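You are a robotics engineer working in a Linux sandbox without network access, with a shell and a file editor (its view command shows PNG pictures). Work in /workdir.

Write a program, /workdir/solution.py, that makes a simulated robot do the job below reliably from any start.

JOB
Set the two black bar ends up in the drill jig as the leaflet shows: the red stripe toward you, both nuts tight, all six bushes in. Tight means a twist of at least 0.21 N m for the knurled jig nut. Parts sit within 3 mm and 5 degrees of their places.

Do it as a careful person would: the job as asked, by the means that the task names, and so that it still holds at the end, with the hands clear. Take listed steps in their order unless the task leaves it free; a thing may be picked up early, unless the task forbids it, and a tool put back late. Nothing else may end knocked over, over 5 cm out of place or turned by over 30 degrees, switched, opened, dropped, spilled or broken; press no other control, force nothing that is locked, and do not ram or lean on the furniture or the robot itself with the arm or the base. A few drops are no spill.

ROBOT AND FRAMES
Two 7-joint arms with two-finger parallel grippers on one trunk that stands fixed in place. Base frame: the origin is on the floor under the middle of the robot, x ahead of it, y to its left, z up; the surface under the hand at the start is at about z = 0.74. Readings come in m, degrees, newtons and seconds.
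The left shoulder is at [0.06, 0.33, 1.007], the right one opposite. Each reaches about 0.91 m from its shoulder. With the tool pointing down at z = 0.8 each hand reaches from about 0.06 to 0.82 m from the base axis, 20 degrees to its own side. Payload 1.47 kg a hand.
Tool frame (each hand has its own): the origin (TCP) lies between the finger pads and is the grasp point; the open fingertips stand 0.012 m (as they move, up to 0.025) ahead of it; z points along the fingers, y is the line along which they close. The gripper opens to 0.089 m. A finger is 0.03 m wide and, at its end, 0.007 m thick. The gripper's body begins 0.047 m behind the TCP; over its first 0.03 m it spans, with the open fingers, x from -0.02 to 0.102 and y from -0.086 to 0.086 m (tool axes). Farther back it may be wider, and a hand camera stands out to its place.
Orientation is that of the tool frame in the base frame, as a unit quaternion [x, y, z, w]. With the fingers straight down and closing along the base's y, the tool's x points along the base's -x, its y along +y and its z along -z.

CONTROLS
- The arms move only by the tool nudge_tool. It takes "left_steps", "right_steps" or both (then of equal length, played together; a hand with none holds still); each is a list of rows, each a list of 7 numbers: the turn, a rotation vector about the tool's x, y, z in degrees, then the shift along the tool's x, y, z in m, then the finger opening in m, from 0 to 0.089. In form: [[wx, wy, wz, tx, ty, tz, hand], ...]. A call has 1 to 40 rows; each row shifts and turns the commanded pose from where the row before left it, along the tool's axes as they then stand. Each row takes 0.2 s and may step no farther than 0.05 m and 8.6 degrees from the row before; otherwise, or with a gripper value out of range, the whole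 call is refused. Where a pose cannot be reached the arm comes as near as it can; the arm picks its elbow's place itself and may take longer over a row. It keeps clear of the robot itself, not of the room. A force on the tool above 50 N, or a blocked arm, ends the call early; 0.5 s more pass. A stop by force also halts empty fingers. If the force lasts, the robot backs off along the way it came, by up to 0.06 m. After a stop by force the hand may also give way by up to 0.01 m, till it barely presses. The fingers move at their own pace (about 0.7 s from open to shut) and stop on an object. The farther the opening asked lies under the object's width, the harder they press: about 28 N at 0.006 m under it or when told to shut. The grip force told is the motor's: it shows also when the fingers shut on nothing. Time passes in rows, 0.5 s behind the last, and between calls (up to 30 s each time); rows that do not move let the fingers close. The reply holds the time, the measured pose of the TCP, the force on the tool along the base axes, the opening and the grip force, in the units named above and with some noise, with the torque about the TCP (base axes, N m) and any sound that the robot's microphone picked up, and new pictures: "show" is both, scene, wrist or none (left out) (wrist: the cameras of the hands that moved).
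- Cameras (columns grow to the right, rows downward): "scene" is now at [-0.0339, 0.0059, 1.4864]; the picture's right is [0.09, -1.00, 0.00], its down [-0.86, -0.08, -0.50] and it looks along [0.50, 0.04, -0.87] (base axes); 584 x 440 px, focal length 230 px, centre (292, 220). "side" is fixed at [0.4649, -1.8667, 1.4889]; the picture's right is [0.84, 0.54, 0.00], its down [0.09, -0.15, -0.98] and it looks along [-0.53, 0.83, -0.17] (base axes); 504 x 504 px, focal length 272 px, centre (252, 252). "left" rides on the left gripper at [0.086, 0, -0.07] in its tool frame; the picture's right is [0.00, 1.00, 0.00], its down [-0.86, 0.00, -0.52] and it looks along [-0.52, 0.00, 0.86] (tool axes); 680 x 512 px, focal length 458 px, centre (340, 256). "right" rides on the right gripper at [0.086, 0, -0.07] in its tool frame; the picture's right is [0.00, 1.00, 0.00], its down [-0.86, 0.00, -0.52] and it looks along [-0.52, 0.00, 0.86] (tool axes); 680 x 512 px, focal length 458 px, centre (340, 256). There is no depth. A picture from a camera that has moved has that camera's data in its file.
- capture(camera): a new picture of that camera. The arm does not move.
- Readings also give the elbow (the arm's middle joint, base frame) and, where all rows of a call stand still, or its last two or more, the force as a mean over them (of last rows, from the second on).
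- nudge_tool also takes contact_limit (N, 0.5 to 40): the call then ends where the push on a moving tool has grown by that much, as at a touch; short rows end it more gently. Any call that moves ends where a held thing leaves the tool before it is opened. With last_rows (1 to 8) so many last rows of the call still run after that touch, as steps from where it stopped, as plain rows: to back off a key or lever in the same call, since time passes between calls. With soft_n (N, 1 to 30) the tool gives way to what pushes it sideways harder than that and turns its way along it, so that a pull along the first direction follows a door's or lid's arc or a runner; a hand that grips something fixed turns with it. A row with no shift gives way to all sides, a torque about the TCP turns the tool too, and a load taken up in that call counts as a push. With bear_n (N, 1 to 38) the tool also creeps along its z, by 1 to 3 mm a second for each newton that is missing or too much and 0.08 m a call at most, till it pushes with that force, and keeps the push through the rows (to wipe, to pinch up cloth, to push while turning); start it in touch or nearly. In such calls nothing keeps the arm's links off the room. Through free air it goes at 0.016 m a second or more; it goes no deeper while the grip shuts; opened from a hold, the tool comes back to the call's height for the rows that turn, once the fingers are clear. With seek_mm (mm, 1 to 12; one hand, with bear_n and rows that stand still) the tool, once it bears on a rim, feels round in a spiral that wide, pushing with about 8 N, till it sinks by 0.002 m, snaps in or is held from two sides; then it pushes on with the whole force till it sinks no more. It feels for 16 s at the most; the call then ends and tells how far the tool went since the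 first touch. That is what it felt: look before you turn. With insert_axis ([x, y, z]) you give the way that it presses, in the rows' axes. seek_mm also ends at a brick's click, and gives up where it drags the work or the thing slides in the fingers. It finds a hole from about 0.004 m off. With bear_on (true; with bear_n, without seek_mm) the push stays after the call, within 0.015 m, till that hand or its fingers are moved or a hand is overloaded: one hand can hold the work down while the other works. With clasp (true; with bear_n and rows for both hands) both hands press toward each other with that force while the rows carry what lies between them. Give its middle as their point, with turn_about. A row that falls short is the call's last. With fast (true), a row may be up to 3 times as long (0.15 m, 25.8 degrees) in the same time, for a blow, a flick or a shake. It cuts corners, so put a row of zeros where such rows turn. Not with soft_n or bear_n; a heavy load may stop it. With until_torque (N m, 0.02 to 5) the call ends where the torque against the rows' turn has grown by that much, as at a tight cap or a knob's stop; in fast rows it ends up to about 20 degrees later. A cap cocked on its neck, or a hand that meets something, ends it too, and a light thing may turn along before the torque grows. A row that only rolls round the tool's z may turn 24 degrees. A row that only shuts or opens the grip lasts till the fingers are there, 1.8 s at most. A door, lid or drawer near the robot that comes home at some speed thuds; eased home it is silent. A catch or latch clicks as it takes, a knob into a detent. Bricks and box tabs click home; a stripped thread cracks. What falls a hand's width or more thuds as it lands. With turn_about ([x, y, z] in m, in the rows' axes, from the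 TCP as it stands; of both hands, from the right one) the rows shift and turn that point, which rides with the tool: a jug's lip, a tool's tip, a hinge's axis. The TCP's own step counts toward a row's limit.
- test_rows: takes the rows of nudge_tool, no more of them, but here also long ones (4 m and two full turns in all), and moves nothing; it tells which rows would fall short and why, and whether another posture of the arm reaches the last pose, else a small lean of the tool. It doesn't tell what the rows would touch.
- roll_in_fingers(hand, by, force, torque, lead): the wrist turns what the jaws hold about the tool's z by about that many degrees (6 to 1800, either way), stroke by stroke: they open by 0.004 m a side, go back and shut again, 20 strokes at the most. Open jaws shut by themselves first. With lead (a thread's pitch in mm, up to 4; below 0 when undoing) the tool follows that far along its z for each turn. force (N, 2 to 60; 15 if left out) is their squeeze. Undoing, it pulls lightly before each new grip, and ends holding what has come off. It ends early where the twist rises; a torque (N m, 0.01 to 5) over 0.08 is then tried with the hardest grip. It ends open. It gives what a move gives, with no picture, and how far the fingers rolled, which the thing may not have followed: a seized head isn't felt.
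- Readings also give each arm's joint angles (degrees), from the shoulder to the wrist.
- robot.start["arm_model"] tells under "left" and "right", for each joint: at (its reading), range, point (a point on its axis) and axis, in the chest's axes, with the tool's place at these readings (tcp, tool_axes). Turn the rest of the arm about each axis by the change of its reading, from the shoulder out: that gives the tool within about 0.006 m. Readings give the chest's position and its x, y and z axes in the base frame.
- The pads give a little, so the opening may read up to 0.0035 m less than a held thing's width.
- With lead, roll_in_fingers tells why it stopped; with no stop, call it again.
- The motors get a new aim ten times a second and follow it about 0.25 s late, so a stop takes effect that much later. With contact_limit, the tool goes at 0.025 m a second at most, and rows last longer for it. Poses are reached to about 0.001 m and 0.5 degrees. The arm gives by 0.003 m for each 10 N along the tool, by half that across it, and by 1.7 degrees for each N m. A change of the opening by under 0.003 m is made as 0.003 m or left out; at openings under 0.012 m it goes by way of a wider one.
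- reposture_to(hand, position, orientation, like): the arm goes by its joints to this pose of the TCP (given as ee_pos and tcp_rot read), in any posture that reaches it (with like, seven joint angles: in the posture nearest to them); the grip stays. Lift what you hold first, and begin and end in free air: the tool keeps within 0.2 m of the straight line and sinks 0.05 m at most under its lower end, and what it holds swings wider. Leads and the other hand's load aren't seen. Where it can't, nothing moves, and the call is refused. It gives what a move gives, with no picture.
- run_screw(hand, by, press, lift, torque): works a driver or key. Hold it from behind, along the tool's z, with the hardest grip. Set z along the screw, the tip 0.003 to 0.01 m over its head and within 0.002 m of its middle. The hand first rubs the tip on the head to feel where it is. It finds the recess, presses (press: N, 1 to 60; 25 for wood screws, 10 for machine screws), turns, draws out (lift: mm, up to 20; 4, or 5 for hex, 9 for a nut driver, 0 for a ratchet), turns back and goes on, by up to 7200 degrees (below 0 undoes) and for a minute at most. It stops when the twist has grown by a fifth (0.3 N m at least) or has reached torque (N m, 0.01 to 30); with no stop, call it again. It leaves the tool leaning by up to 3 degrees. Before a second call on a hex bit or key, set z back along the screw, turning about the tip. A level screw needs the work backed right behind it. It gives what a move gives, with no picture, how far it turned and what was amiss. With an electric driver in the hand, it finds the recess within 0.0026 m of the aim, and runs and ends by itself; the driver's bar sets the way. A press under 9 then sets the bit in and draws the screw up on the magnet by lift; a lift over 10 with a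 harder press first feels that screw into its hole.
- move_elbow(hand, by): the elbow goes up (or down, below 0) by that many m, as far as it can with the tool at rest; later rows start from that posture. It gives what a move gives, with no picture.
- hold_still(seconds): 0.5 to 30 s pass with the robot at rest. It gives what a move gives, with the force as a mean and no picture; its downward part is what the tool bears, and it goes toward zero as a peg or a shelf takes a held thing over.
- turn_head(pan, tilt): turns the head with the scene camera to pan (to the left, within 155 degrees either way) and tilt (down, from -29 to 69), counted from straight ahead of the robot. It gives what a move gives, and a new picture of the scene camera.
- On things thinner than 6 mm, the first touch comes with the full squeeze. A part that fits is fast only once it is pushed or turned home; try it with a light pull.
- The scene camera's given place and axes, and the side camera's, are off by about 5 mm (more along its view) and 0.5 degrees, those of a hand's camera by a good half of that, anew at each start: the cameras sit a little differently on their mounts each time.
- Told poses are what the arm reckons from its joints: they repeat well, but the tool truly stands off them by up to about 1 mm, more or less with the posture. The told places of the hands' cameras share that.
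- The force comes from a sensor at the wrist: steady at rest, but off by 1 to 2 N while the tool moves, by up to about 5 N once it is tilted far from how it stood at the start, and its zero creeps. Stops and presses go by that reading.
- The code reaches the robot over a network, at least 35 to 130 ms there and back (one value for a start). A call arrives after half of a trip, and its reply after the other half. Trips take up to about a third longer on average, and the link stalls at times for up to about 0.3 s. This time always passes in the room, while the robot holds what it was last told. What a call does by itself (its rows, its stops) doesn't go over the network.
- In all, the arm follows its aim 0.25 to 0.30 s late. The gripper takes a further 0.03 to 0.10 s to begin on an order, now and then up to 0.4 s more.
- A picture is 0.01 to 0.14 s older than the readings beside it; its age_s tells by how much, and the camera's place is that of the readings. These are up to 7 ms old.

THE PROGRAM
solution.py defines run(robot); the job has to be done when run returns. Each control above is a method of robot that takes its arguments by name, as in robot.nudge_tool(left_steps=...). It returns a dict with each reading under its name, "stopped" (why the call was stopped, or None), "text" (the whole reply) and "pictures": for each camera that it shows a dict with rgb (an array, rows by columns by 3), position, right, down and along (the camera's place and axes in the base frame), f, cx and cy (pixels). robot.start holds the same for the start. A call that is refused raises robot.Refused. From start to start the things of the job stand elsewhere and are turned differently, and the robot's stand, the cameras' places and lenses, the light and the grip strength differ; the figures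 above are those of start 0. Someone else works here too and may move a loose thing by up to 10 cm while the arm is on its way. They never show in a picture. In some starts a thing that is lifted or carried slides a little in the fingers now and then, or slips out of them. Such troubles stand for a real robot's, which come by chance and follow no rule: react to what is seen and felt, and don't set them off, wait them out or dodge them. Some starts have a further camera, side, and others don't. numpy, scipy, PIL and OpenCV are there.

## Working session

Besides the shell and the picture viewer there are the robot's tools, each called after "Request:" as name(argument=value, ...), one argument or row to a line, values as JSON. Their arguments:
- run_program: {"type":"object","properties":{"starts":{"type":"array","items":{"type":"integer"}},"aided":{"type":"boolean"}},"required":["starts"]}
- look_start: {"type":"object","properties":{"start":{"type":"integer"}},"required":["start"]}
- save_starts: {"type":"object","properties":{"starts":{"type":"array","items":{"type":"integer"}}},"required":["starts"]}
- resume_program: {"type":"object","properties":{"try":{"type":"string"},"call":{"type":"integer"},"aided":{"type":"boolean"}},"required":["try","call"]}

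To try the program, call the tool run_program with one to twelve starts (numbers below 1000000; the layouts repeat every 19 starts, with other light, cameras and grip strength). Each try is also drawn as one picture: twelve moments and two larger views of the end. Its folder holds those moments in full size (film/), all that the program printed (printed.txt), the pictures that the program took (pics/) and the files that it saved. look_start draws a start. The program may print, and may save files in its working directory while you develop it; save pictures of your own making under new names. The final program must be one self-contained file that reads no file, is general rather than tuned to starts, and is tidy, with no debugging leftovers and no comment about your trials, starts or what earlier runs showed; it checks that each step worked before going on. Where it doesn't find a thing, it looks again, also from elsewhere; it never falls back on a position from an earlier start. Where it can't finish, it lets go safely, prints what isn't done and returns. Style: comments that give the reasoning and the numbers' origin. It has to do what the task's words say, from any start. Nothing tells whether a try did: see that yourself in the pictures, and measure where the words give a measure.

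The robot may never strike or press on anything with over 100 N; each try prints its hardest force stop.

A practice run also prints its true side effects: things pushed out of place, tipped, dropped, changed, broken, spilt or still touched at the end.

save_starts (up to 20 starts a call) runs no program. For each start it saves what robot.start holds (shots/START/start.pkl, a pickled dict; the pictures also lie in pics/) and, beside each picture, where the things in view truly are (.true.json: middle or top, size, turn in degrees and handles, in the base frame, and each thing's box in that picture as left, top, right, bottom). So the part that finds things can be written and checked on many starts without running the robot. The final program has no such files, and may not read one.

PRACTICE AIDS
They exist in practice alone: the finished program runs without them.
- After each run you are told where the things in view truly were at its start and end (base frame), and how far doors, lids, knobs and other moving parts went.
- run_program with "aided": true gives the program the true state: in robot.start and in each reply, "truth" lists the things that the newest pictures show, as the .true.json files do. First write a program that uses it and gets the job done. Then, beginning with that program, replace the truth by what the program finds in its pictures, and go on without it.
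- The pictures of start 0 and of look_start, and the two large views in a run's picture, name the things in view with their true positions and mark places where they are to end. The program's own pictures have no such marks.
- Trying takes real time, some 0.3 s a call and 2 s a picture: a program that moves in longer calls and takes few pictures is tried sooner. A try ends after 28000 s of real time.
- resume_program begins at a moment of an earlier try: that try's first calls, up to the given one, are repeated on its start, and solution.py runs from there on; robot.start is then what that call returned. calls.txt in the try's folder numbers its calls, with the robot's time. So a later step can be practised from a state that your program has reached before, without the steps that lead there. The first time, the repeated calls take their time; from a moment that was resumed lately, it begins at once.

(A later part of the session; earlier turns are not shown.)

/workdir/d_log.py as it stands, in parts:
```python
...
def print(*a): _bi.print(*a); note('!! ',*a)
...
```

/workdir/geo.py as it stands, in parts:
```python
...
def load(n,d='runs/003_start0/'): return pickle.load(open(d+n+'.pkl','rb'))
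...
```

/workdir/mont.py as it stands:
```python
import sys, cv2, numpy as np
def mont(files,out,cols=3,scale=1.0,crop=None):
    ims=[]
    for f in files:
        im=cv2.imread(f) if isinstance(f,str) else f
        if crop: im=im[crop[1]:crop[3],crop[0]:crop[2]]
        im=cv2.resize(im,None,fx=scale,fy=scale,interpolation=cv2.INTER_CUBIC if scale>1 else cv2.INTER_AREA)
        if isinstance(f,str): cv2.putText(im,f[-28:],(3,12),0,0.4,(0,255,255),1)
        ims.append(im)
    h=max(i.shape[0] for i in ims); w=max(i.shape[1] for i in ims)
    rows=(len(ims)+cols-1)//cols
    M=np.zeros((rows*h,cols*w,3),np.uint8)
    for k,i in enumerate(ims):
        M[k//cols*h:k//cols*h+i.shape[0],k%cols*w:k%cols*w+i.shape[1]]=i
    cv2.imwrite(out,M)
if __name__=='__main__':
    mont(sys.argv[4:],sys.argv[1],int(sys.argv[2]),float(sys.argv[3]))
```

Request:
run_program(
  starts=[94,95,96,97,98,99,100,101,102,103,104,105],
)

```text
start 94: the program ran to its end; ended at 1482 s after 629 calls; force stops 0; side effects: none; picture: runs/036_start94/film.png
truly, at the start (base frame, m): jig bridge plate middle [0.357, 0.062, 0.746], turned -92.0 degrees; jig saddle middle [0.418, 0.422, 0.754], turned 104.0 degrees; black bar end middle [0.545, 0.411, 0.763], turned -125.0 degrees; jig sleeve middle [0.448, 0.319, 0.757], turned 129.0 degrees; jig saddle middle [0.614, -0.094, 0.754], turned -166.0 degrees; black bar end middle [0.521, -0.101, 0.763], turned 77.0 degrees; jig sleeve middle [0.435, -0.057, 0.757], turned 71.0 degrees; knurled jig nut middle [0.616, 0.118, 0.748], turned -38.0 degrees; wooden spindle middle [0.39, -0.24, 0.776], turned -90.0 degrees; wooden spindle middle [0.39, -0.305, 0.776], turned -90.0 degrees; masking cap middle [0.315,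 -0.264, 0.748], turned -90.0 degrees; jig parts block middle [0.288, 0.105, 0.757], turned -90.0 degrees; stripped bar end middle [0.536, -0.234, 0.761], turned -180.0 degrees; masking cap middle [0.315, -0.33, 0.748], turned -90.0 degrees; stripped bar end middle [0.536, -0.3, 0.761], turned -180.0 degrees; jig leaflet middle [0.766, 0.175, 0.873], turned -87.0 degrees
truly, at the end (base frame, m): jig bridge plate middle [0.522, 0.11, 0.801], turned -90.0 degrees; jig spigot middle [0.47, 0.145, 0.768], turned -166.0 degrees; jig saddle middle [0.522, 0.145, 0.766], turned 90.0 degrees; black bar end middle [0.526, 0.145, 0.794], turned 0.0 degrees; jig sleeve middle [0.522, 0.192, 0.777], turned -164.0 degrees; thick washer middle [0.522, 0.192, 0.809], turned -120.0 degrees; large drill bush middle [0.505, 0.145, 0.807], turned -135.0 degrees; middle drill bush middle [0.523, 0.145, 0.807], turned -46.0 degrees; small drill bush middle [0.54, 0.145, 0.807], turned -124.0 degrees; jig spigot middle [0.47, 0.075, 0.768], turned -60.0 degrees; jig saddle middle [0.522, 0.075, 0.766], turned -90.0 degrees; black bar end middle [0.526, 0.075, 0.794], turned 0.0 degrees; jig sleeve middle [0.522, 0.028, 0.777], turned 97.0 degrees; thick washer middle [0.522, 0.028, 0.809], turned -75.0 degrees; large drill bush middle [0.504, 0.075, 0.807], turned -59.0 degrees; middle drill bush middle [0.522, 0.075, 0.807], turned -45.0 degrees
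Trying to put in the right large bush: the large bush has left the fingers.
Trying to put in the right large bush: the large bush has left the fingers.

start 95: the program ran to its end; ended at 1460 s after 593 calls; force stops 0; side effects: none; picture: runs/036_start95/film.png
truly, at the start (base frame, m): jig bridge plate middle [0.351, 0.14, 0.746], turned -101.0 degrees; jig spigot middle [0.245, 0.175, 0.77], turned -87.0 degrees; jig saddle middle [0.569, 0.058, 0.754], turned 132.0 degrees; black bar end middle [0.472, 0.349, 0.763], turned 163.0 degrees; jig sleeve middle [0.52, 0.27, 0.757], turned -100.0 degrees; thick washer middle [0.242, 0.23, 0.772], turned -87.0 degrees; jig spigot middle [0.26, -0.125, 0.77], turned -87.0 degrees; jig saddle middle [0.509, -0.048, 0.754], turned -167.0 degrees; black bar end middle [0.425, -0.117, 0.763], turned -3.0 degrees; jig sleeve middle [0.294, 0.277, 0.757], turned 162.0 degrees; thick washer middle [0.263, -0.179, 0.772], turned -87.0 degrees; knurled jig nut middle [0.334, 0.417, 0.748], turned -76.0 degrees; knurled jig nut middle [0.337, -0.191, 0.748], turned 20.0 degrees; jig parts block middle [0.252, 0.025, 0.757], turned -87.0 degrees; wooden spindle middle [0.34, -0.24, 0.776], turned -90.0 degrees; stripped bar end middle [0.486, -0.234, 0.761], turned -180.0 degrees
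truly, at the end (base frame, m): jig bridge plate middle [0.472, 0.111, 0.801], turned -90.0 degrees; jig spigot middle [0.42, 0.145, 0.768], turned -121.0 degrees; jig saddle middle [0.472, 0.145, 0.766], turned 90.0 degrees; black bar end middle [0.476, 0.145, 0.794], turned 0.0 degrees; jig sleeve middle [0.472, 0.029, 0.777], turned -107.0 degrees; thick washer middle [0.472, 0.192, 0.809], turned -105.0 degrees; large drill bush middle [0.455, 0.145, 0.807], turned -135.0 degrees; middle drill bush middle [0.473, 0.146, 0.807], turned -45.0 degrees; small drill bush middle [0.491, 0.146, 0.807], turned -45.0 degrees; jig spigot middle [0.42, 0.075, 0.768], turned -45.0 degrees; jig saddle middle [0.472, 0.075, 0.766], turned -90.0 degrees; black bar end middle [0.476, 0.075, 0.794], turned 0.0 degrees; thick washer middle [0.472, 0.028, 0.809], turned -75.0 degrees; large drill bush middle [0.454, 0.075, 0.807], turned -46.0 degrees; middle drill bush middle [0.473, 0.075, 0.807], turned -45.0 degrees; small drill bush middle [0.491, 0.075, 0.807], turned -45.0 degrees
Trying to put in the left bar end: the bar end isn't where it was.

start 96: the program ran to its end; ended at 1238 s after 519 calls; force stops 0; side effects: none; picture: runs/036_start96/film.png
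truly, at the start (base frame, m): jig bridge plate middle [0.339, 0.088, 0.746], turned -87.0 degrees; jig spigot middle [0.266, 0.274, 0.77], turned -96.0 degrees; jig saddle middle [0.571, 0.064, 0.754], turned -120.0 degrees; black bar end middle [0.491, 0.427, 0.763], turned 20.0 degrees; jig sleeve middle [0.374, 0.349, 0.757], turned 151.0 degrees; thick washer middle [0.271, 0.329, 0.772], turned -96.0 degrees; large drill bush middle [0.253, 0.145, 0.762], turned -96.0 degrees; jig spigot middle [0.236, -0.025, 0.77], turned -96.0 degrees; jig saddle middle [0.331, -0.108, 0.754], turned 63.0 degrees; black bar end middle [0.478, -0.094, 0.763], turned 2.0 degrees; jig sleeve middle [0.458, -0.011, 0.757], turned -145.0 degrees; thick washer middle [0.231, -0.079, 0.772], turned -96.0 degrees; large drill bush middle [0.249, 0.105, 0.762], turned -96.0 degrees; knurled jig nut middle [0.365, 0.284, 0.748], turned -74.0 degrees; knurled jig nut middle [0.302, -0.189, 0.748], turned 82.0 degrees; jig parts block middle [0.251, 0.125, 0.757], turned -96.0 degrees
truly, at the end (base frame, m): jig bridge plate middle [0.472, 0.11, 0.801], turned -90.0 degrees; jig spigot middle [0.42, 0.145, 0.768], turned -165.0 degrees; jig saddle middle [0.472, 0.145, 0.766], turned -90.0 degrees; black bar end middle [0.476, 0.145, 0.794], turned 0.0 degrees; jig sleeve middle [0.472, 0.192, 0.777], turned -162.0 degrees; jig spigot middle [0.42, 0.075, 0.768], turned -60.0 degrees; jig saddle middle [0.472, 0.075, 0.766], turned 90.0 degrees; black bar end middle [0.476, 0.075, 0.794], turned 0.0 degrees; jig sleeve middle [0.472, 0.028, 0.777], turned -141.0 degrees; knurled jig nut middle [0.472, 0.192, 0.82], turned -87.0 degrees; knurled jig nut middle [0.472, 0.028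, 0.82], turned 96.0 degrees; masking plug middle [0.265, -0.411, 0.758], turned -90.0 degrees; masking plug middle [0.265, -0.457, 0.758], turned -90.0 degrees; wooden spindle middle [0.34, -0.305, 0.776], turned -90.0 degrees; plug block middle [0.265, -0.48, 0.748], turned -90.0 degrees; masking collar middle [0.34, -0.447, 0.744], turned -90.0 degrees
Trying to put in the left bar end: the bar end isn't where it was.

start 97: the program ran to its end; ended at 1359 s after 555 calls; force stops 0; side effects: none; picture: runs/036_start97/film.png
truly, at the start (base frame, m): jig bridge plate middle [0.431, 0.17, 0.746], turned -103.0 degrees; jig spigot middle [0.337, 0.363, 0.77], turned -89.0 degrees; jig saddle middle [0.441, 0.343, 0.754], turned 170.0 degrees; black bar end middle [0.607, 0.403, 0.763], turned 65.0 degrees; jig sleeve middle [0.684, 0.138, 0.757], turned -60.0 degrees; thick washer middle [0.336, 0.418, 0.772], turned -89.0 degrees; large drill bush middle [0.338, 0.233, 0.762], turned -89.0 degrees; middle drill bush middle [0.338, 0.273, 0.762], turned -89.0 degrees; small drill bush middle [0.337, 0.313, 0.762], turned -89.0 degrees; jig spigot middle [0.34, 0.063, 0.77], turned -89.0 degrees; jig saddle middle [0.607, 0.012, 0.754], turned -18.0 degrees; black bar end middle [0.541, -0.068, 0.763], turned 0.0 degrees; jig sleeve middle [0.382, -0.085, 0.757], turned -49.0 degrees; thick washer middle [0.34, 0.008, 0.772], turned -89.0 degrees; large drill bush middle [0.339, 0.193, 0.762], turned -89.0 degrees; middle drill bush middle [0.339, 0.153, 0.762], turned -89.0 degrees
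truly, at the end (base frame, m): jig bridge plate middle [0.572, 0.161, 0.801], turned -90.0 degrees; jig spigot middle [0.52, 0.195, 0.768], turned -122.0 degrees; jig saddle middle [0.572, 0.195, 0.766], turned 90.0 degrees; black bar end middle [0.576, 0.195, 0.794], turned 0.0 degrees; thick washer middle [0.572, 0.242, 0.809], turned -129.0 degrees; large drill bush middle [0.554, 0.195, 0.807], turned -135.0 degrees; middle drill bush middle [0.572, 0.196, 0.807], turned -45.0 degrees; small drill bush middle [0.59, 0.196, 0.807], turned -135.0 degrees; jig spigot middle [0.52, 0.125, 0.768], turned -57.0 degrees; jig saddle middle [0.572, 0.125, 0.766], turned -90.0 degrees; black bar end middle [0.576, 0.125, 0.794], turned 0.0 degrees; jig sleeve middle [0.572, 0.078, 0.777], turned -52.0 degrees; thick washer middle [0.572, 0.079, 0.809], turned -59.0 degrees; large drill bush middle [0.554, 0.126, 0.807], turned -45.0 degrees; middle drill bush middle [0.572, 0.126, 0.807], turned -45.0 degrees; small drill bush middle [0.59, 0.126, 0.807], turned -45.0 degrees

start 98: the program ran to its end; ended at 1227 s after 516 calls; force stops 0; side effects: none; picture: runs/036_start98/film.png
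truly, at the start (base frame, m): jig bridge plate middle [0.392, 0.112, 0.746], turned -90.0 degrees; jig spigot middle [0.314, 0.248, 0.77], turned -89.0 degrees; jig saddle middle [0.507, 0.269, 0.754], turned -132.0 degrees; black bar end middle [0.429, 0.415, 0.763], turned -20.0 degrees; jig sleeve middle [0.535, -0.028, 0.757], turned 137.0 degrees; thick washer middle [0.313, 0.303, 0.772], turned -89.0 degrees; large drill bush middle [0.316, 0.118, 0.762], turned -89.0 degrees; jig spigot middle [0.319, -0.052, 0.77], turned -89.0 degrees; jig saddle middle [0.614, -0.008, 0.754], turned -163.0 degrees; black bar end middle [0.542, -0.124, 0.763], turned 37.0 degrees; jig sleeve middle [0.28, -0.148, 0.757], turned 0.0 degrees; thick washer middle [0.319, -0.107, 0.772], turned -89.0 degrees; large drill bush middle [0.316, 0.078, 0.762], turned -89.0 degrees; middle drill bush middle [0.317, 0.038, 0.762], turned -89.0 degrees; small drill bush middle [0.318, -0.002, 0.762], turned -89.0 degrees; knurled jig nut middle [0.569, 0.257, 0.748], turned 63.0 degrees
truly, at the end (base frame, m): jig bridge plate middle [0.522, 0.11, 0.801], turned -90.0 degrees; jig spigot middle [0.47, 0.145, 0.768], turned -121.0 degrees; jig saddle middle [0.522, 0.145, 0.766], turned -90.0 degrees; black bar end middle [0.526, 0.145, 0.794], turned 0.0 degrees; large drill bush middle [0.504, 0.145, 0.807], turned -135.0 degrees; middle drill bush middle [0.522, 0.145, 0.807], turned -45.0 degrees; small drill bush middle [0.54, 0.145, 0.807], turned -45.0 degrees; jig spigot middle [0.47, 0.075, 0.768], turned -59.0 degrees; jig saddle middle [0.522, 0.075, 0.766], turned -90.0 degrees; black bar end middle [0.526, 0.075, 0.794], turned 0.0 degrees; jig sleeve middle [0.522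, 0.028, 0.777], turned 37.0 degrees; thick washer middle [0.522, 0.028, 0.809], turned -61.0 degrees; large drill bush middle [0.504, 0.075, 0.807], turned -45.0 degrees; middle drill bush middle [0.522, 0.075, 0.807], turned -45.0 degrees; small drill bush middle [0.54, 0.075, 0.807], turned -45.0 degrees; knurled jig nut middle [0.522, 0.192, 0.82], turned 58.0 degrees

start 99: the program ran to its end; ended at 1285 s after 536 calls; force stops 0; side effects: none; picture: runs/036_start99/film.png
truly, at the start (base frame, m): jig bridge plate middle [0.341, 0.104, 0.746], turned -94.0 degrees; jig spigot middle [0.264, 0.228, 0.77], turned -90.0 degrees; jig saddle middle [0.572, 0.174, 0.754], turned 58.0 degrees; black bar end middle [0.515, 0.37, 0.763], turned 13.0 degrees; jig sleeve middle [0.568, 0.12, 0.757], turned 14.0 degrees; thick washer middle [0.263, 0.283, 0.772], turned -90.0 degrees; jig spigot middle [0.266, -0.072, 0.77], turned -90.0 degrees; jig saddle middle [0.567, 0.008, 0.754], turned -103.0 degrees; black bar end middle [0.402, -0.107, 0.763], turned -167.0 degrees; jig sleeve middle [0.445, -0.036, 0.757], turned 135.0 degrees; thick washer middle [0.266, -0.127, 0.772], turned -90.0 degrees; knurled jig nut middle [0.396, 0.415, 0.748], turned 85.0 degrees; knurled jig nut middle [0.319, -0.182, 0.748], turned -70.0 degrees; wooden spindle middle [0.34, -0.24, 0.776], turned -90.0 degrees; stripped bar end middle [0.486, -0.234, 0.761], turned -180.0 degrees; jig parts block middle [0.265, 0.078, 0.757], turned -90.0 degrees
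truly, at the end (base frame, m): jig bridge plate middle [0.472, 0.109, 0.801], turned -90.0 degrees; jig spigot middle [0.42, 0.145, 0.768], turned -135.0 degrees; jig saddle middle [0.472, 0.145, 0.766], turned 90.0 degrees; black bar end middle [0.476, 0.145, 0.794], turned 0.0 degrees; thick washer middle [0.472, 0.192, 0.809], turned -106.0 degrees; large drill bush middle [0.454, 0.145, 0.807], turned -136.0 degrees; middle drill bush middle [0.472, 0.144, 0.807], turned -45.0 degrees; small drill bush middle [0.49, 0.144, 0.807], turned -45.0 degrees; jig spigot middle [0.42, 0.075, 0.768], turned -59.0 degrees; jig saddle middle [0.472, 0.075, 0.766], turned -90.0 degrees; black bar end middle [0.475, 0.075, 0.794], turned 0.0 degrees; jig sleeve middle [0.472, 0.028, 0.777], turned 168.0 degrees; thick washer middle [0.472, 0.028, 0.809], turned -89.0 degrees; large drill bush middle [0.454, 0.075, 0.807], turned -45.0 degrees; middle drill bush middle [0.472, 0.075, 0.807], turned -45.0 degrees; small drill bush middle [0.49, 0.074, 0.807], turned -45.0 degrees

start 100: the program ran to its end; ended at 1282 s after 552 calls; force stops 0; side effects: none; picture: runs/036_start100/film.png
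truly, at the start (base frame, m): jig bridge plate middle [0.341, 0.123, 0.746], turned -92.0 degrees; jig spigot middle [0.261, 0.19, 0.77], turned -93.0 degrees; jig saddle middle [0.327, -0.016, 0.754], turned -9.0 degrees; black bar end middle [0.376, 0.368, 0.763], turned -65.0 degrees; jig sleeve middle [0.471, 0.209, 0.757], turned 116.0 degrees; thick washer middle [0.264, 0.245, 0.772], turned -93.0 degrees; jig spigot middle [0.248, -0.11, 0.77], turned -93.0 degrees; jig saddle middle [0.595, 0.02, 0.754], turned -57.0 degrees; black bar end middle [0.492, -0.163, 0.763], turned -142.0 degrees; jig sleeve middle [0.291, -0.229, 0.757], turned 84.0 degrees; thick washer middle [0.246, -0.165, 0.772], turned -93.0 degrees; knurled jig nut middle [0.504, 0.295, 0.748], turned 97.0 degrees; knurled jig nut middle [0.341, -0.076, 0.748], turned 113.0 degrees; wooden spindle middle [0.34, -0.29, 0.776], turned -90.0 degrees; jig parts block middle [0.255, 0.04, 0.757], turned -93.0 degrees; stripped bar end middle [0.486, -0.284, 0.761], turned -180.0 degrees
truly, at the end (base frame, m): jig bridge plate middle [0.472, 0.061, 0.801], turned -90.0 degrees; jig spigot middle [0.42, 0.095, 0.768], turned -105.0 degrees; black bar end middle [0.476, 0.095, 0.794], turned 0.0 degrees; thick washer middle [0.472, 0.142, 0.809], turned -120.0 degrees; large drill bush middle [0.454, 0.095, 0.807], turned -135.0 degrees; middle drill bush middle [0.473, 0.095, 0.807], turned -135.0 degrees; small drill bush middle [0.491, 0.096, 0.807], turned 45.0 degrees; jig spigot middle [0.42, 0.025, 0.768], turned -90.0 degrees; jig saddle middle [0.472, 0.095, 0.766], turned -90.0 degrees; black bar end middle [0.476, 0.025, 0.794], turned 0.0 degrees; jig sleeve middle [0.472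, -0.022, 0.777], turned 91.0 degrees; thick washer middle [0.472, -0.022, 0.809], turned -90.0 degrees; large drill bush middle [0.455, 0.026, 0.807], turned -45.0 degrees; middle drill bush middle [0.473, 0.025, 0.807], turned -45.0 degrees; small drill bush middle [0.491, 0.026, 0.807], turned -45.0 degrees; knurled jig nut middle [0.472, 0.142, 0.82], turned 68.0 degrees

start 101: the program ran to its end; ended at 1487 s after 630 calls; force stops 0; side effects: none; picture: runs/036_start101/film.png
truly, at the start (base frame, m): jig bridge plate middle [0.445, 0.037, 0.746], turned -85.0 degrees; jig spigot middle [0.358, 0.181, 0.77], turned -91.0 degrees; jig saddle middle [0.472, 0.23, 0.754], turned 99.0 degrees; black bar end middle [0.497, 0.323, 0.763], turned -180.0 degrees; jig sleeve middle [0.521, 0.231, 0.757], turned 74.0 degrees; thick washer middle [0.359, 0.236, 0.772], turned -91.0 degrees; large drill bush middle [0.357, 0.051, 0.762], turned -91.0 degrees; middle drill bush middle [0.357, 0.091, 0.762], turned -91.0 degrees; small drill bush middle [0.358, 0.131, 0.762], turned -91.0 degrees; jig spigot middle [0.355, -0.119, 0.77], turned -91.0 degrees; jig saddle middle [0.672, 0.005, 0.754], turned 128.0 degrees; black bar end middle [0.521, -0.18, 0.763], turned -154.0 degrees; thick washer middle [0.354, -0.174, 0.772], turned -91.0 degrees; large drill bush middle [0.356, 0.011, 0.762], turned -91.0 degrees; middle drill bush middle [0.356, -0.029, 0.762], turned -91.0 degrees; small drill bush middle [0.355, -0.069, 0.762], turned -91.0 degrees
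truly, at the end (base frame, m): jig bridge plate middle [0.572, 0.06, 0.801], turned -90.0 degrees; jig spigot middle [0.52, 0.095, 0.768], turned -135.0 degrees; jig saddle middle [0.572, 0.095, 0.766], turned 90.0 degrees; black bar end middle [0.576, 0.095, 0.794], turned 0.0 degrees; large drill bush middle [0.554, 0.095, 0.807], turned -135.0 degrees; middle drill bush middle [0.572, 0.095, 0.807], turned -45.0 degrees; small drill bush middle [0.59, 0.095, 0.807], turned -136.0 degrees; jig spigot middle [0.52, 0.025, 0.768], turned -60.0 degrees; jig saddle middle [0.572, 0.025, 0.766], turned 90.0 degrees; black bar end middle [0.576, 0.025, 0.794], turned 0.0 degrees; jig sleeve middle [0.572, -0.022, 0.777], turned 19.0 degrees; thick washer middle [0.572, -0.022, 0.809], turned -60.0 degrees; large drill bush middle [0.553, 0.025, 0.807], turned -45.0 degrees; middle drill bush middle [0.572, 0.025, 0.807], turned -45.0 degrees; small drill bush middle [0.59, 0.025, 0.807], turned 132.0 degrees; knurled jig nut middle [0.572, 0.142, 0.82], turned -161.0 degrees
Trying to put in the left bar end: the fingers met something beside the bar end.
Trying to put in the right small bush: the small bush has left the fingers.

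start 102: the program ran to its end; ended at 3548 s after 1231 calls; force stops 0; side effects: dj bush middle on the floor; picture: runs/036_start102/film.png
truly, at the start (base frame, m): jig bridge plate middle [0.336, 0.1, 0.746], turned -94.0 degrees; black bar end middle [0.467, 0.355, 0.763], turned -71.0 degrees; jig sleeve middle [0.591, 0.096, 0.757], turned -49.0 degrees; jig saddle middle [0.312, -0.209, 0.754], turned 87.0 degrees; black bar end middle [0.534, -0.186, 0.763], turned 6.0 degrees; jig sleeve middle [0.545, 0.244, 0.757], turned -163.0 degrees; knurled jig nut middle [0.347, 0.233, 0.748], turned 106.0 degrees; knurled jig nut middle [0.567, -0.044, 0.748], turned -175.0 degrees; jig parts block middle [0.244, 0.05, 0.757], turned -91.0 degrees; jig leaflet middle [0.756, 0.096, 0.873], turned -79.0 degrees; stripped bar end middle [0.486, -0.284, 0.761], turned -180.0 degrees; wooden spindle middle [0.34, -0.29, 0.776], turned -90.0 degrees; stripped bar end middle [0.486, -0.35, 0.761], turned -180.0 degrees
truly, at the end (base frame, m): jig bridge plate middle [0.472, 0.061, 0.801], turned -90.0 degrees; jig spigot middle [0.42, 0.095, 0.768], turned -104.0 degrees; jig saddle middle [0.472, 0.095, 0.766], turned -90.0 degrees; black bar end middle [0.476, 0.095, 0.794], turned 0.0 degrees; jig sleeve middle [0.472, -0.022, 0.777], turned -112.0 degrees; thick washer middle [0.472, 0.142, 0.809], turned -120.0 degrees; middle drill bush middle [0.473, 0.096, 0.807], turned -135.0 degrees; small drill bush middle [0.49, 0.095, 0.807], turned -135.0 degrees; jig spigot middle [0.42, 0.025, 0.768], turned -90.0 degrees; jig saddle middle [0.472, 0.025, 0.766], turned 90.0 degrees; black bar end middle [0.475, 0.025, 0.794], turned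 0.0 degrees; jig sleeve middle [0.472, 0.142, 0.777], turned -134.0 degrees; thick washer middle [0.472, -0.022, 0.809], turned -116.0 degrees; small drill bush middle [0.491, 0.026, 0.807], turned -135.0 degrees; knurled jig nut middle [0.472, 0.142, 0.82], turned 88.0 degrees; knurled jig nut middle [0.472, -0.022, 0.82], turned -171.0 degrees
Trying to put in the left saddle: the saddle isn't where it was.
Trying to put in the left bar end: the bar end has left the fingers.
Trying to put in the right middle bush: the middle bush has left the fingers.
Trying to put in the right middle bush: no hand can take the middle bush.
Trying to put in the right middle bush: no hand can take the middle bush.
Trying to put in the right middle bush: none is to be seen.
Trying to put in the right middle bush: no hand can take the middle bush.
Trying to put in the right middle bush: no hand can take the middle bush.
Trying to put in the right middle bush: no hand can take the middle bush.
Trying to put in the right middle bush: none is to be seen.
Trying to put in the right middle bush: no hand can take the middle bush.
Trying to put in the right middle bush: no hand can take the middle bush.
Trying to put in the right middle bush: no hand can take the middle bush.
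Trying to put in the right middle bush: no hand can take the middle bush.
Trying to put in the right middle bush: no hand can take the middle bush.
Trying to put in the right middle bush: no hand can take the middle bush.
Trying to put in the right middle bush: no hand can take the middle bush.
Giving up, since there is no way to put in the right middle bush.  Not done: put in the right middle bush; put in the left large bush; put in the right large bush.

start 103: the program ran to its end; ended at 2105 s after 849 calls; force stops 0; side effects: none; picture: runs/036_start103/film.png
truly, at the start (base frame, m): jig bridge plate middle [0.43, 0.196, 0.746], turned -97.0 degrees; jig saddle middle [0.461, 0.367, 0.754], turned -132.0 degrees; black bar end middle [0.508, 0.486, 0.763], turned -143.0 degrees; jig sleeve middle [0.549, 0.389, 0.757], turned -42.0 degrees; large drill bush middle [0.352, 0.162, 0.762], turned -91.0 degrees; middle drill bush middle [0.353, 0.202, 0.762], turned -91.0 degrees; jig spigot middle [0.349, -0.008, 0.77], turned -91.0 degrees; jig saddle middle [0.655, 0.006, 0.754], turned -140.0 degrees; black bar end middle [0.54, -0.094, 0.763], turned -15.0 degrees; jig sleeve middle [0.415, -0.025, 0.757], turned -100.0 degrees; thick washer middle [0.348, -0.063, 0.772], turned -91.0 degrees; large drill bush middle [0.352, 0.122, 0.762], turned -91.0 degrees; middle drill bush middle [0.351, 0.082, 0.762], turned -91.0 degrees; small drill bush middle [0.35, 0.042, 0.762], turned -91.0 degrees; knurled jig nut middle [0.572, 0.287, 0.748], turned 73.0 degrees; knurled jig nut middle [0.566, -0.018, 0.748], turned 79.0 degrees
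truly, at the end (base frame, m): jig bridge plate middle [0.572, 0.161, 0.801], turned -90.0 degrees; jig spigot middle [0.52, 0.195, 0.768], turned -120.0 degrees; jig saddle middle [0.572, 0.195, 0.766], turned -90.0 degrees; black bar end middle [0.577, 0.195, 0.794], turned 0.0 degrees; jig sleeve middle [0.572, 0.242, 0.777], turned -93.0 degrees; thick washer middle [0.572, 0.242, 0.809], turned -105.0 degrees; large drill bush middle [0.554, 0.196, 0.807], turned -135.0 degrees; middle drill bush middle [0.572, 0.196, 0.807], turned -60.0 degrees; small drill bush middle [0.59, 0.195, 0.807], turned -135.0 degrees; jig spigot middle [0.52, 0.125, 0.768], turned -59.0 degrees; jig saddle middle [0.572, 0.125, 0.766], turned -90.0 degrees; black bar end middle [0.576, 0.125, 0.794], turned 0.0 degrees; jig sleeve middle [0.572, 0.078, 0.777], turned -89.0 degrees; thick washer middle [0.572, 0.079, 0.809], turned -75.0 degrees; large drill bush middle [0.554, 0.126, 0.807], turned -135.0 degrees; middle drill bush middle [0.571, 0.125, 0.807], turned -135.0 degrees
Trying to put in the left sleeve: the sleeve has left the fingers.
Trying to put in the left sleeve: the sleeve stands 3 mm too high.
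Trying to put in the right sleeve: the sleeve isn't where it was.
Trying to put in the left middle bush: the middle bush has left the fingers.
Trying to put in the left middle bush: the middle bush has left the fingers.
Trying to put in the left middle bush: the right arm finds no clear way to [0.44  0.242 0.91 ].

start 104: the program ran to its end; ended at 1186 s after 495 calls; force stops 0; side effects: none; picture: runs/036_start104/film.png
truly, at the start (base frame, m): jig bridge plate middle [0.383, 0.096, 0.746], turned -94.0 degrees; jig spigot middle [0.292, 0.23, 0.77], turned -88.0 degrees; jig saddle middle [0.519, 0.307, 0.754], turned -19.0 degrees; black bar end middle [0.371, 0.309, 0.763], turned -102.0 degrees; jig sleeve middle [0.54, -0.016, 0.757], turned -177.0 degrees; thick washer middle [0.29, 0.285, 0.772], turned -88.0 degrees; large drill bush middle [0.296, 0.101, 0.762], turned -88.0 degrees; middle drill bush middle [0.295, 0.14, 0.762], turned -88.0 degrees; small drill bush middle [0.294, 0.18, 0.762], turned -88.0 degrees; jig spigot middle [0.303, -0.069, 0.77], turned -88.0 degrees; jig saddle middle [0.615, 0.104, 0.754], turned -30.0 degrees; black bar end middle [0.407, -0.107, 0.763], turned 123.0 degrees; jig sleeve middle [0.308, -0.198, 0.757], turned 151.0 degrees; thick washer middle [0.305, -0.124, 0.772], turned -88.0 degrees; large drill bush middle [0.298, 0.061, 0.762], turned -88.0 degrees; middle drill bush middle [0.299, 0.021, 0.762], turned -88.0 degrees
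truly, at the end (base frame, m): jig bridge plate middle [0.522, 0.11, 0.801], turned -90.0 degrees; jig spigot middle [0.47, 0.145, 0.768], turned -135.0 degrees; jig saddle middle [0.522, 0.145, 0.766], turned -90.0 degrees; black bar end middle [0.526, 0.145, 0.794], turned 0.0 degrees; thick washer middle [0.522, 0.192, 0.809], turned -91.0 degrees; large drill bush middle [0.505, 0.146, 0.807], turned -135.0 degrees; middle drill bush middle [0.523, 0.146, 0.807], turned -45.0 degrees; small drill bush middle [0.541, 0.145, 0.807], turned -45.0 degrees; jig spigot middle [0.47, 0.075, 0.768], turned -60.0 degrees; jig saddle middle [0.522, 0.075, 0.766], turned -90.0 degrees; black bar end middle [0.526, 0.075, 0.794], turned 0.0 degrees; jig sleeve middle [0.522, 0.028, 0.777], turned 173.0 degrees; thick washer middle [0.522, 0.028, 0.809], turned -60.0 degrees; large drill bush middle [0.505, 0.075, 0.807], turned -45.0 degrees; middle drill bush middle [0.523, 0.075, 0.807], turned -45.0 degrees; small drill bush middle [0.541, 0.076, 0.807], turned -45.0 degrees

start 105: the program ran to its end; ended at 1189 s after 497 calls; force stops 0; side effects: none; picture: runs/036_start105/film.png
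truly, at the start (base frame, m): jig bridge plate middle [0.404, 0.43, 0.746], turned -98.0 degrees; jig spigot middle [0.343, 0.233, 0.77], turned -92.0 degrees; jig saddle middle [0.563, 0.296, 0.754], turned -119.0 degrees; black bar end middle [0.505, 0.43, 0.763], turned -73.0 degrees; jig sleeve middle [0.423, 0.255, 0.757], turned -44.0 degrees; thick washer middle [0.345, 0.288, 0.772], turned -92.0 degrees; small drill bush middle [0.342, 0.183, 0.762], turned -92.0 degrees; jig saddle middle [0.538, -0.025, 0.754], turned 66.0 degrees; black bar end middle [0.525, -0.12, 0.763], turned -23.0 degrees; jig sleeve middle [0.394, 0.134, 0.757], turned -73.0 degrees; knurled jig nut middle [0.6, -0.017, 0.748], turned 147.0 degrees; knurled jig nut middle [0.622, 0.206, 0.748], turned -170.0 degrees; jig parts block middle [0.339, 0.083, 0.757], turned -92.0 degrees; wooden spindle middle [0.39, -0.24, 0.776], turned -90.0 degrees; stripped bar end middle [0.536, -0.234, 0.761], turned -180.0 degrees; wooden spindle middle [0.39, -0.305, 0.776], turned -90.0 degrees
truly, at the end (base frame, m): jig bridge plate middle [0.522, 0.11, 0.801], turned -90.0 degrees; jig spigot middle [0.47, 0.145, 0.768], turned -121.0 degrees; jig saddle middle [0.522, 0.145, 0.766], turned -90.0 degrees; black bar end middle [0.526, 0.145, 0.794], turned 0.0 degrees; jig sleeve middle [0.522, 0.192, 0.777], turned 31.0 degrees; thick washer middle [0.522, 0.192, 0.809], turned -106.0 degrees; large drill bush middle [0.504, 0.144, 0.807], turned -135.0 degrees; middle drill bush middle [0.521, 0.144, 0.807], turned -135.0 degrees; small drill bush middle [0.54, 0.145, 0.807], turned -135.0 degrees; jig spigot middle [0.47, 0.075, 0.768], turned -60.0 degrees; jig saddle middle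 [0.522, 0.075, 0.766], turned 90.0 degrees; black bar end middle [0.526, 0.075, 0.794], turned 0.0 degrees; jig sleeve middle [0.521, 0.028, 0.777], turned -85.0 degrees; thick washer middle [0.522, 0.028, 0.809], turned -60.0 degrees; large drill bush middle [0.504, 0.074, 0.807], turned -135.0 degrees; middle drill bush middle [0.522, 0.075, 0.807], turned -135.0 degrees
```

```bash
cd /workdir && cmp solution.py final_v8.py && echo "solution = v8" && cat last.py && python3 last.py 036
```

```text
solution = v8
import sys,glob,cv2
from mont import mont
ims=[]
for d in sorted(glob.glob(f'runs/{sys.argv[1]}_start*'),key=lambda d:int(d.split('start')[1])):
    f=sorted(glob.glob(d+'/pics/*.png'),key=lambda f:int(f.split('/')[-1].split('_')[0]))[-1]
    im=cv2.imread(f); im=(255*(im/255)**.7).astype('uint8'); cv2.putText(im,d[5:],(5,25),0,.8,(0,255,255),2); ims.append(im)
mont(ims,'v/a.png',4,.6)
```

View /workdir/v/a.png

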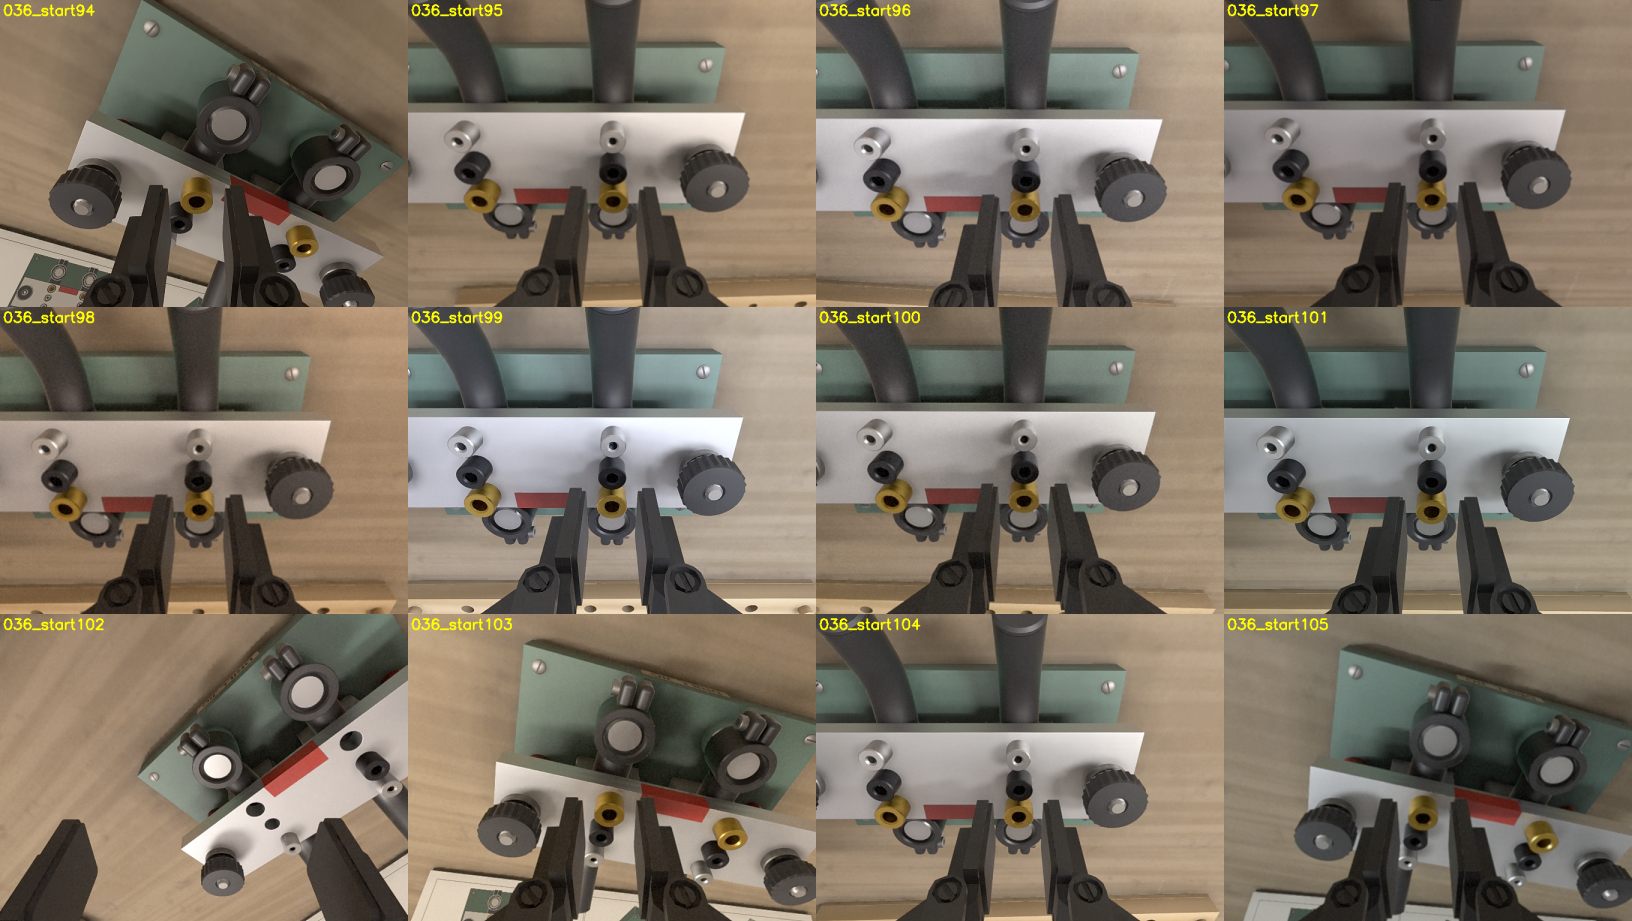

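```bash
cd /workdir && export OPENBLAS_NUM_THREADS=1 && cat t22.py | head -20; ls runs/036_start102/film; python3 - <<'E'
import glob,json,numpy as np
F=sorted(glob.glob('/workdir/runs/036_start102/pics/*.json'),key=lambda f:int(f.split('/')[-1].split('_')[0]))
print(len(F)); print(json.load(open(F[5])).keys())
for f in F:
    n=int(f.split('/')[-1].split('_')[0])
    if 500<n<680: print(f.split('/')[-1][:-5],np.round(json.load(open(f))['position'],2),end='; ')
E
```

```text
from lib import *
def pics(run):
    d=glob.glob(f'/workdir/runs/{run}*')[0]; out=[]
    for f in sorted(glob.glob(d+'/pics/*_left.json')+glob.glob(d+'/pics/*_right.json'),key=lambda f:(int(os.path.basename(f).split('_')[0]),f)):
        p=json.load(open(f)); p['file']=f[:-4]+'png'; p['n']=int(os.path.basename(f).split('_')[0]); p['hand']=f.split('_')[-1][:-5]; out.append(p)
    return out
_st=pickle.load(open('/workdir/shots/0/start.pkl','rb')); _v=View(_st['pictures']['left'],Camera(),tool_of(_st,'left'),.089); _M=inverse(_v.told)@_v.tool
def mkview(p,cam,w=.089):
    q=dict(p,rgb=cv2.imread(p['file'])[:,:,::-1]); v=View(q,cam,np.eye(4),w); v.tool=v.told@_M; v.fingers.frame=v.tool; v.n=p['n']; return v
def tool(p):
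    T=np.eye(4); T[:3,:3]=np.array([p[k] for k in ('right','down','along')]).T; T[:3,3]=p['position']; return T@_M
if __name__=='__main__':
    P=pics(sys.argv[1])
    if len(sys.argv)==2: print(' '.join('%d%s(%d,%d,%d)'%(p['n'],p['hand'][0],*(tool(p)[:3,3]*1e3).round()) for p in P))
    else:
        ims=[cv2.imread(p['file']) for n in sys.argv[2:] for p in P if p['n']==int(n)]
        ims=[(255*(i/255)**.75).astype(np.uint8) for i in ims]; k=2 if len(ims)<=4 else 3
        while len(ims)%k: ims.append(ims[0]*0)
        im=np.vstack([np.hstack(ims[i:i+k]) for i in range(0,len(ims),k)]); cv2.imwrite('v/a.png',cv2.resize(im,None,fx=1300/im.shape[1],fy=1300/im.shape[1],interpolation=cv2.INTER_AREA))
00_0s.png
01_66s.png
02_150s.png
03_252s.png
04_398s.png
05_796s.png
06_982s.png
07_1483s.png
08_1869s.png
09_2319s.png
10_3215s.png
11_3548s.png
363
dict_keys(['position', 'right', 'down', 'along', 'f', 'cx', 'cy', 'age_s'])
501_right [0.43 0.25 0.86]; 509_right [0.56 0.14 0.94]; 515_right [0.56 0.14 0.94]; 520_right [ 0.63 -0.11  0.93]; 522_right [ 0.62 -0.11  0.86]; 530_right [ 0.53 -0.08  0.94]; 537_right [ 0.53 -0.08  0.94]; 542_right [0.55 0.1  1.01]; 544_right [0.55 0.1  0.94]; 554_right [0.56 0.17 0.94]; 559_right [ 0.56 -0.02  1.01]; 561_right [ 0.56 -0.02  0.94]; 571_right [0.52 0.05 0.94]; 576_right [0.49 0.23 1.  ]; 578_right [0.49 0.22 0.93]; 584_right [0.5  0.22 0.94]; 589_right [0.25 0.24 0.95]; 591_right [0.25 0.24 0.88]; 599_right [0.56 0.16 0.93]; 608_right [0.56 0.16 0.93]; 614_right [0.29 0.03 0.95]; 616_right [0.29 0.03 0.88]; 624_right [0.58 0.05 0.93]; 632_right [0.58 0.05 0.93]; 637_right [0.31 0.17 0.95]; 639_right [0.31 0.17 0.88]; 647_right [0.57 0.1  0.93]; 653_right [0.57 0.1  0.93]; 659_right [0.31 0.05 0.95]; 661_right [0.31 0.05 0.88]; 672_left [0.47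 0.23 1.16]; 674_left [0.47 0.01 1.16]; 676_left [0.47 0.02 1.16]; 678_left [0.47 0.27 1.16]; 
```

View /workdir/runs/036_start102/film.png

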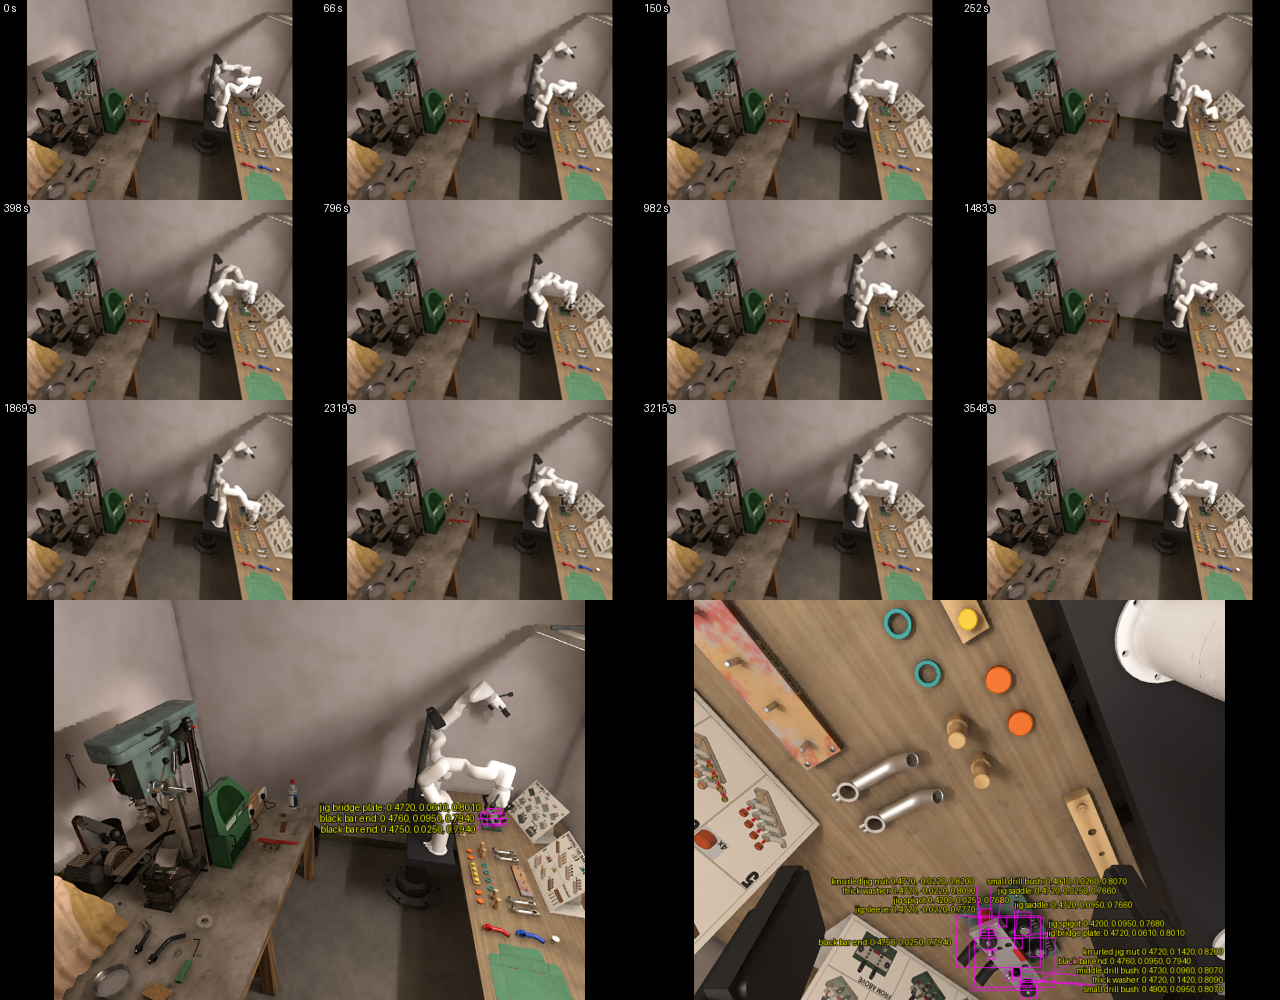

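```bash
cd /workdir && export OPENBLAS_NUM_THREADS=1 && sed -n '659,673p' runs/036_start102/calls.txt | tr '\n' ';'; echo; sed -n '637,647p' runs/036_start102/calls.txt | tr '\n' ';'; echo; python3 t22.py 036_start102 661 672 674 676
```

```text
659 1664.3 s reposture_to;660 1665.8 s nudge_tool;661 1667.6 s reposture_to;662 1668.4 s nudge_tool;663 1670.9 s reposture_to;664 1671.7 s nudge_tool;665 1674.2 s reposture_to;666 1675.0 s nudge_tool;667 1677.5 s reposture_to;668 1678.2 s nudge_tool;669 1696.3 s reposture_to;670 1697.3 s nudge_tool;671 1698.1 s reposture_to;672 1699.1 s nudge_tool;673 1700.9 s reposture_to;
637 1579.2 s reposture_to;638 1580.0 s nudge_tool;639 1582.5 s reposture_to;640 1583.3 s nudge_tool;641 1614.2 s nudge_tool;642 1615.2 s nudge_tool;643 1616.2 s nudge_tool;644 1621.9 s reposture_to;645 1622.6 s nudge_tool;646 1624.8 s reposture_to;647 1625.5 s nudge_tool;
```

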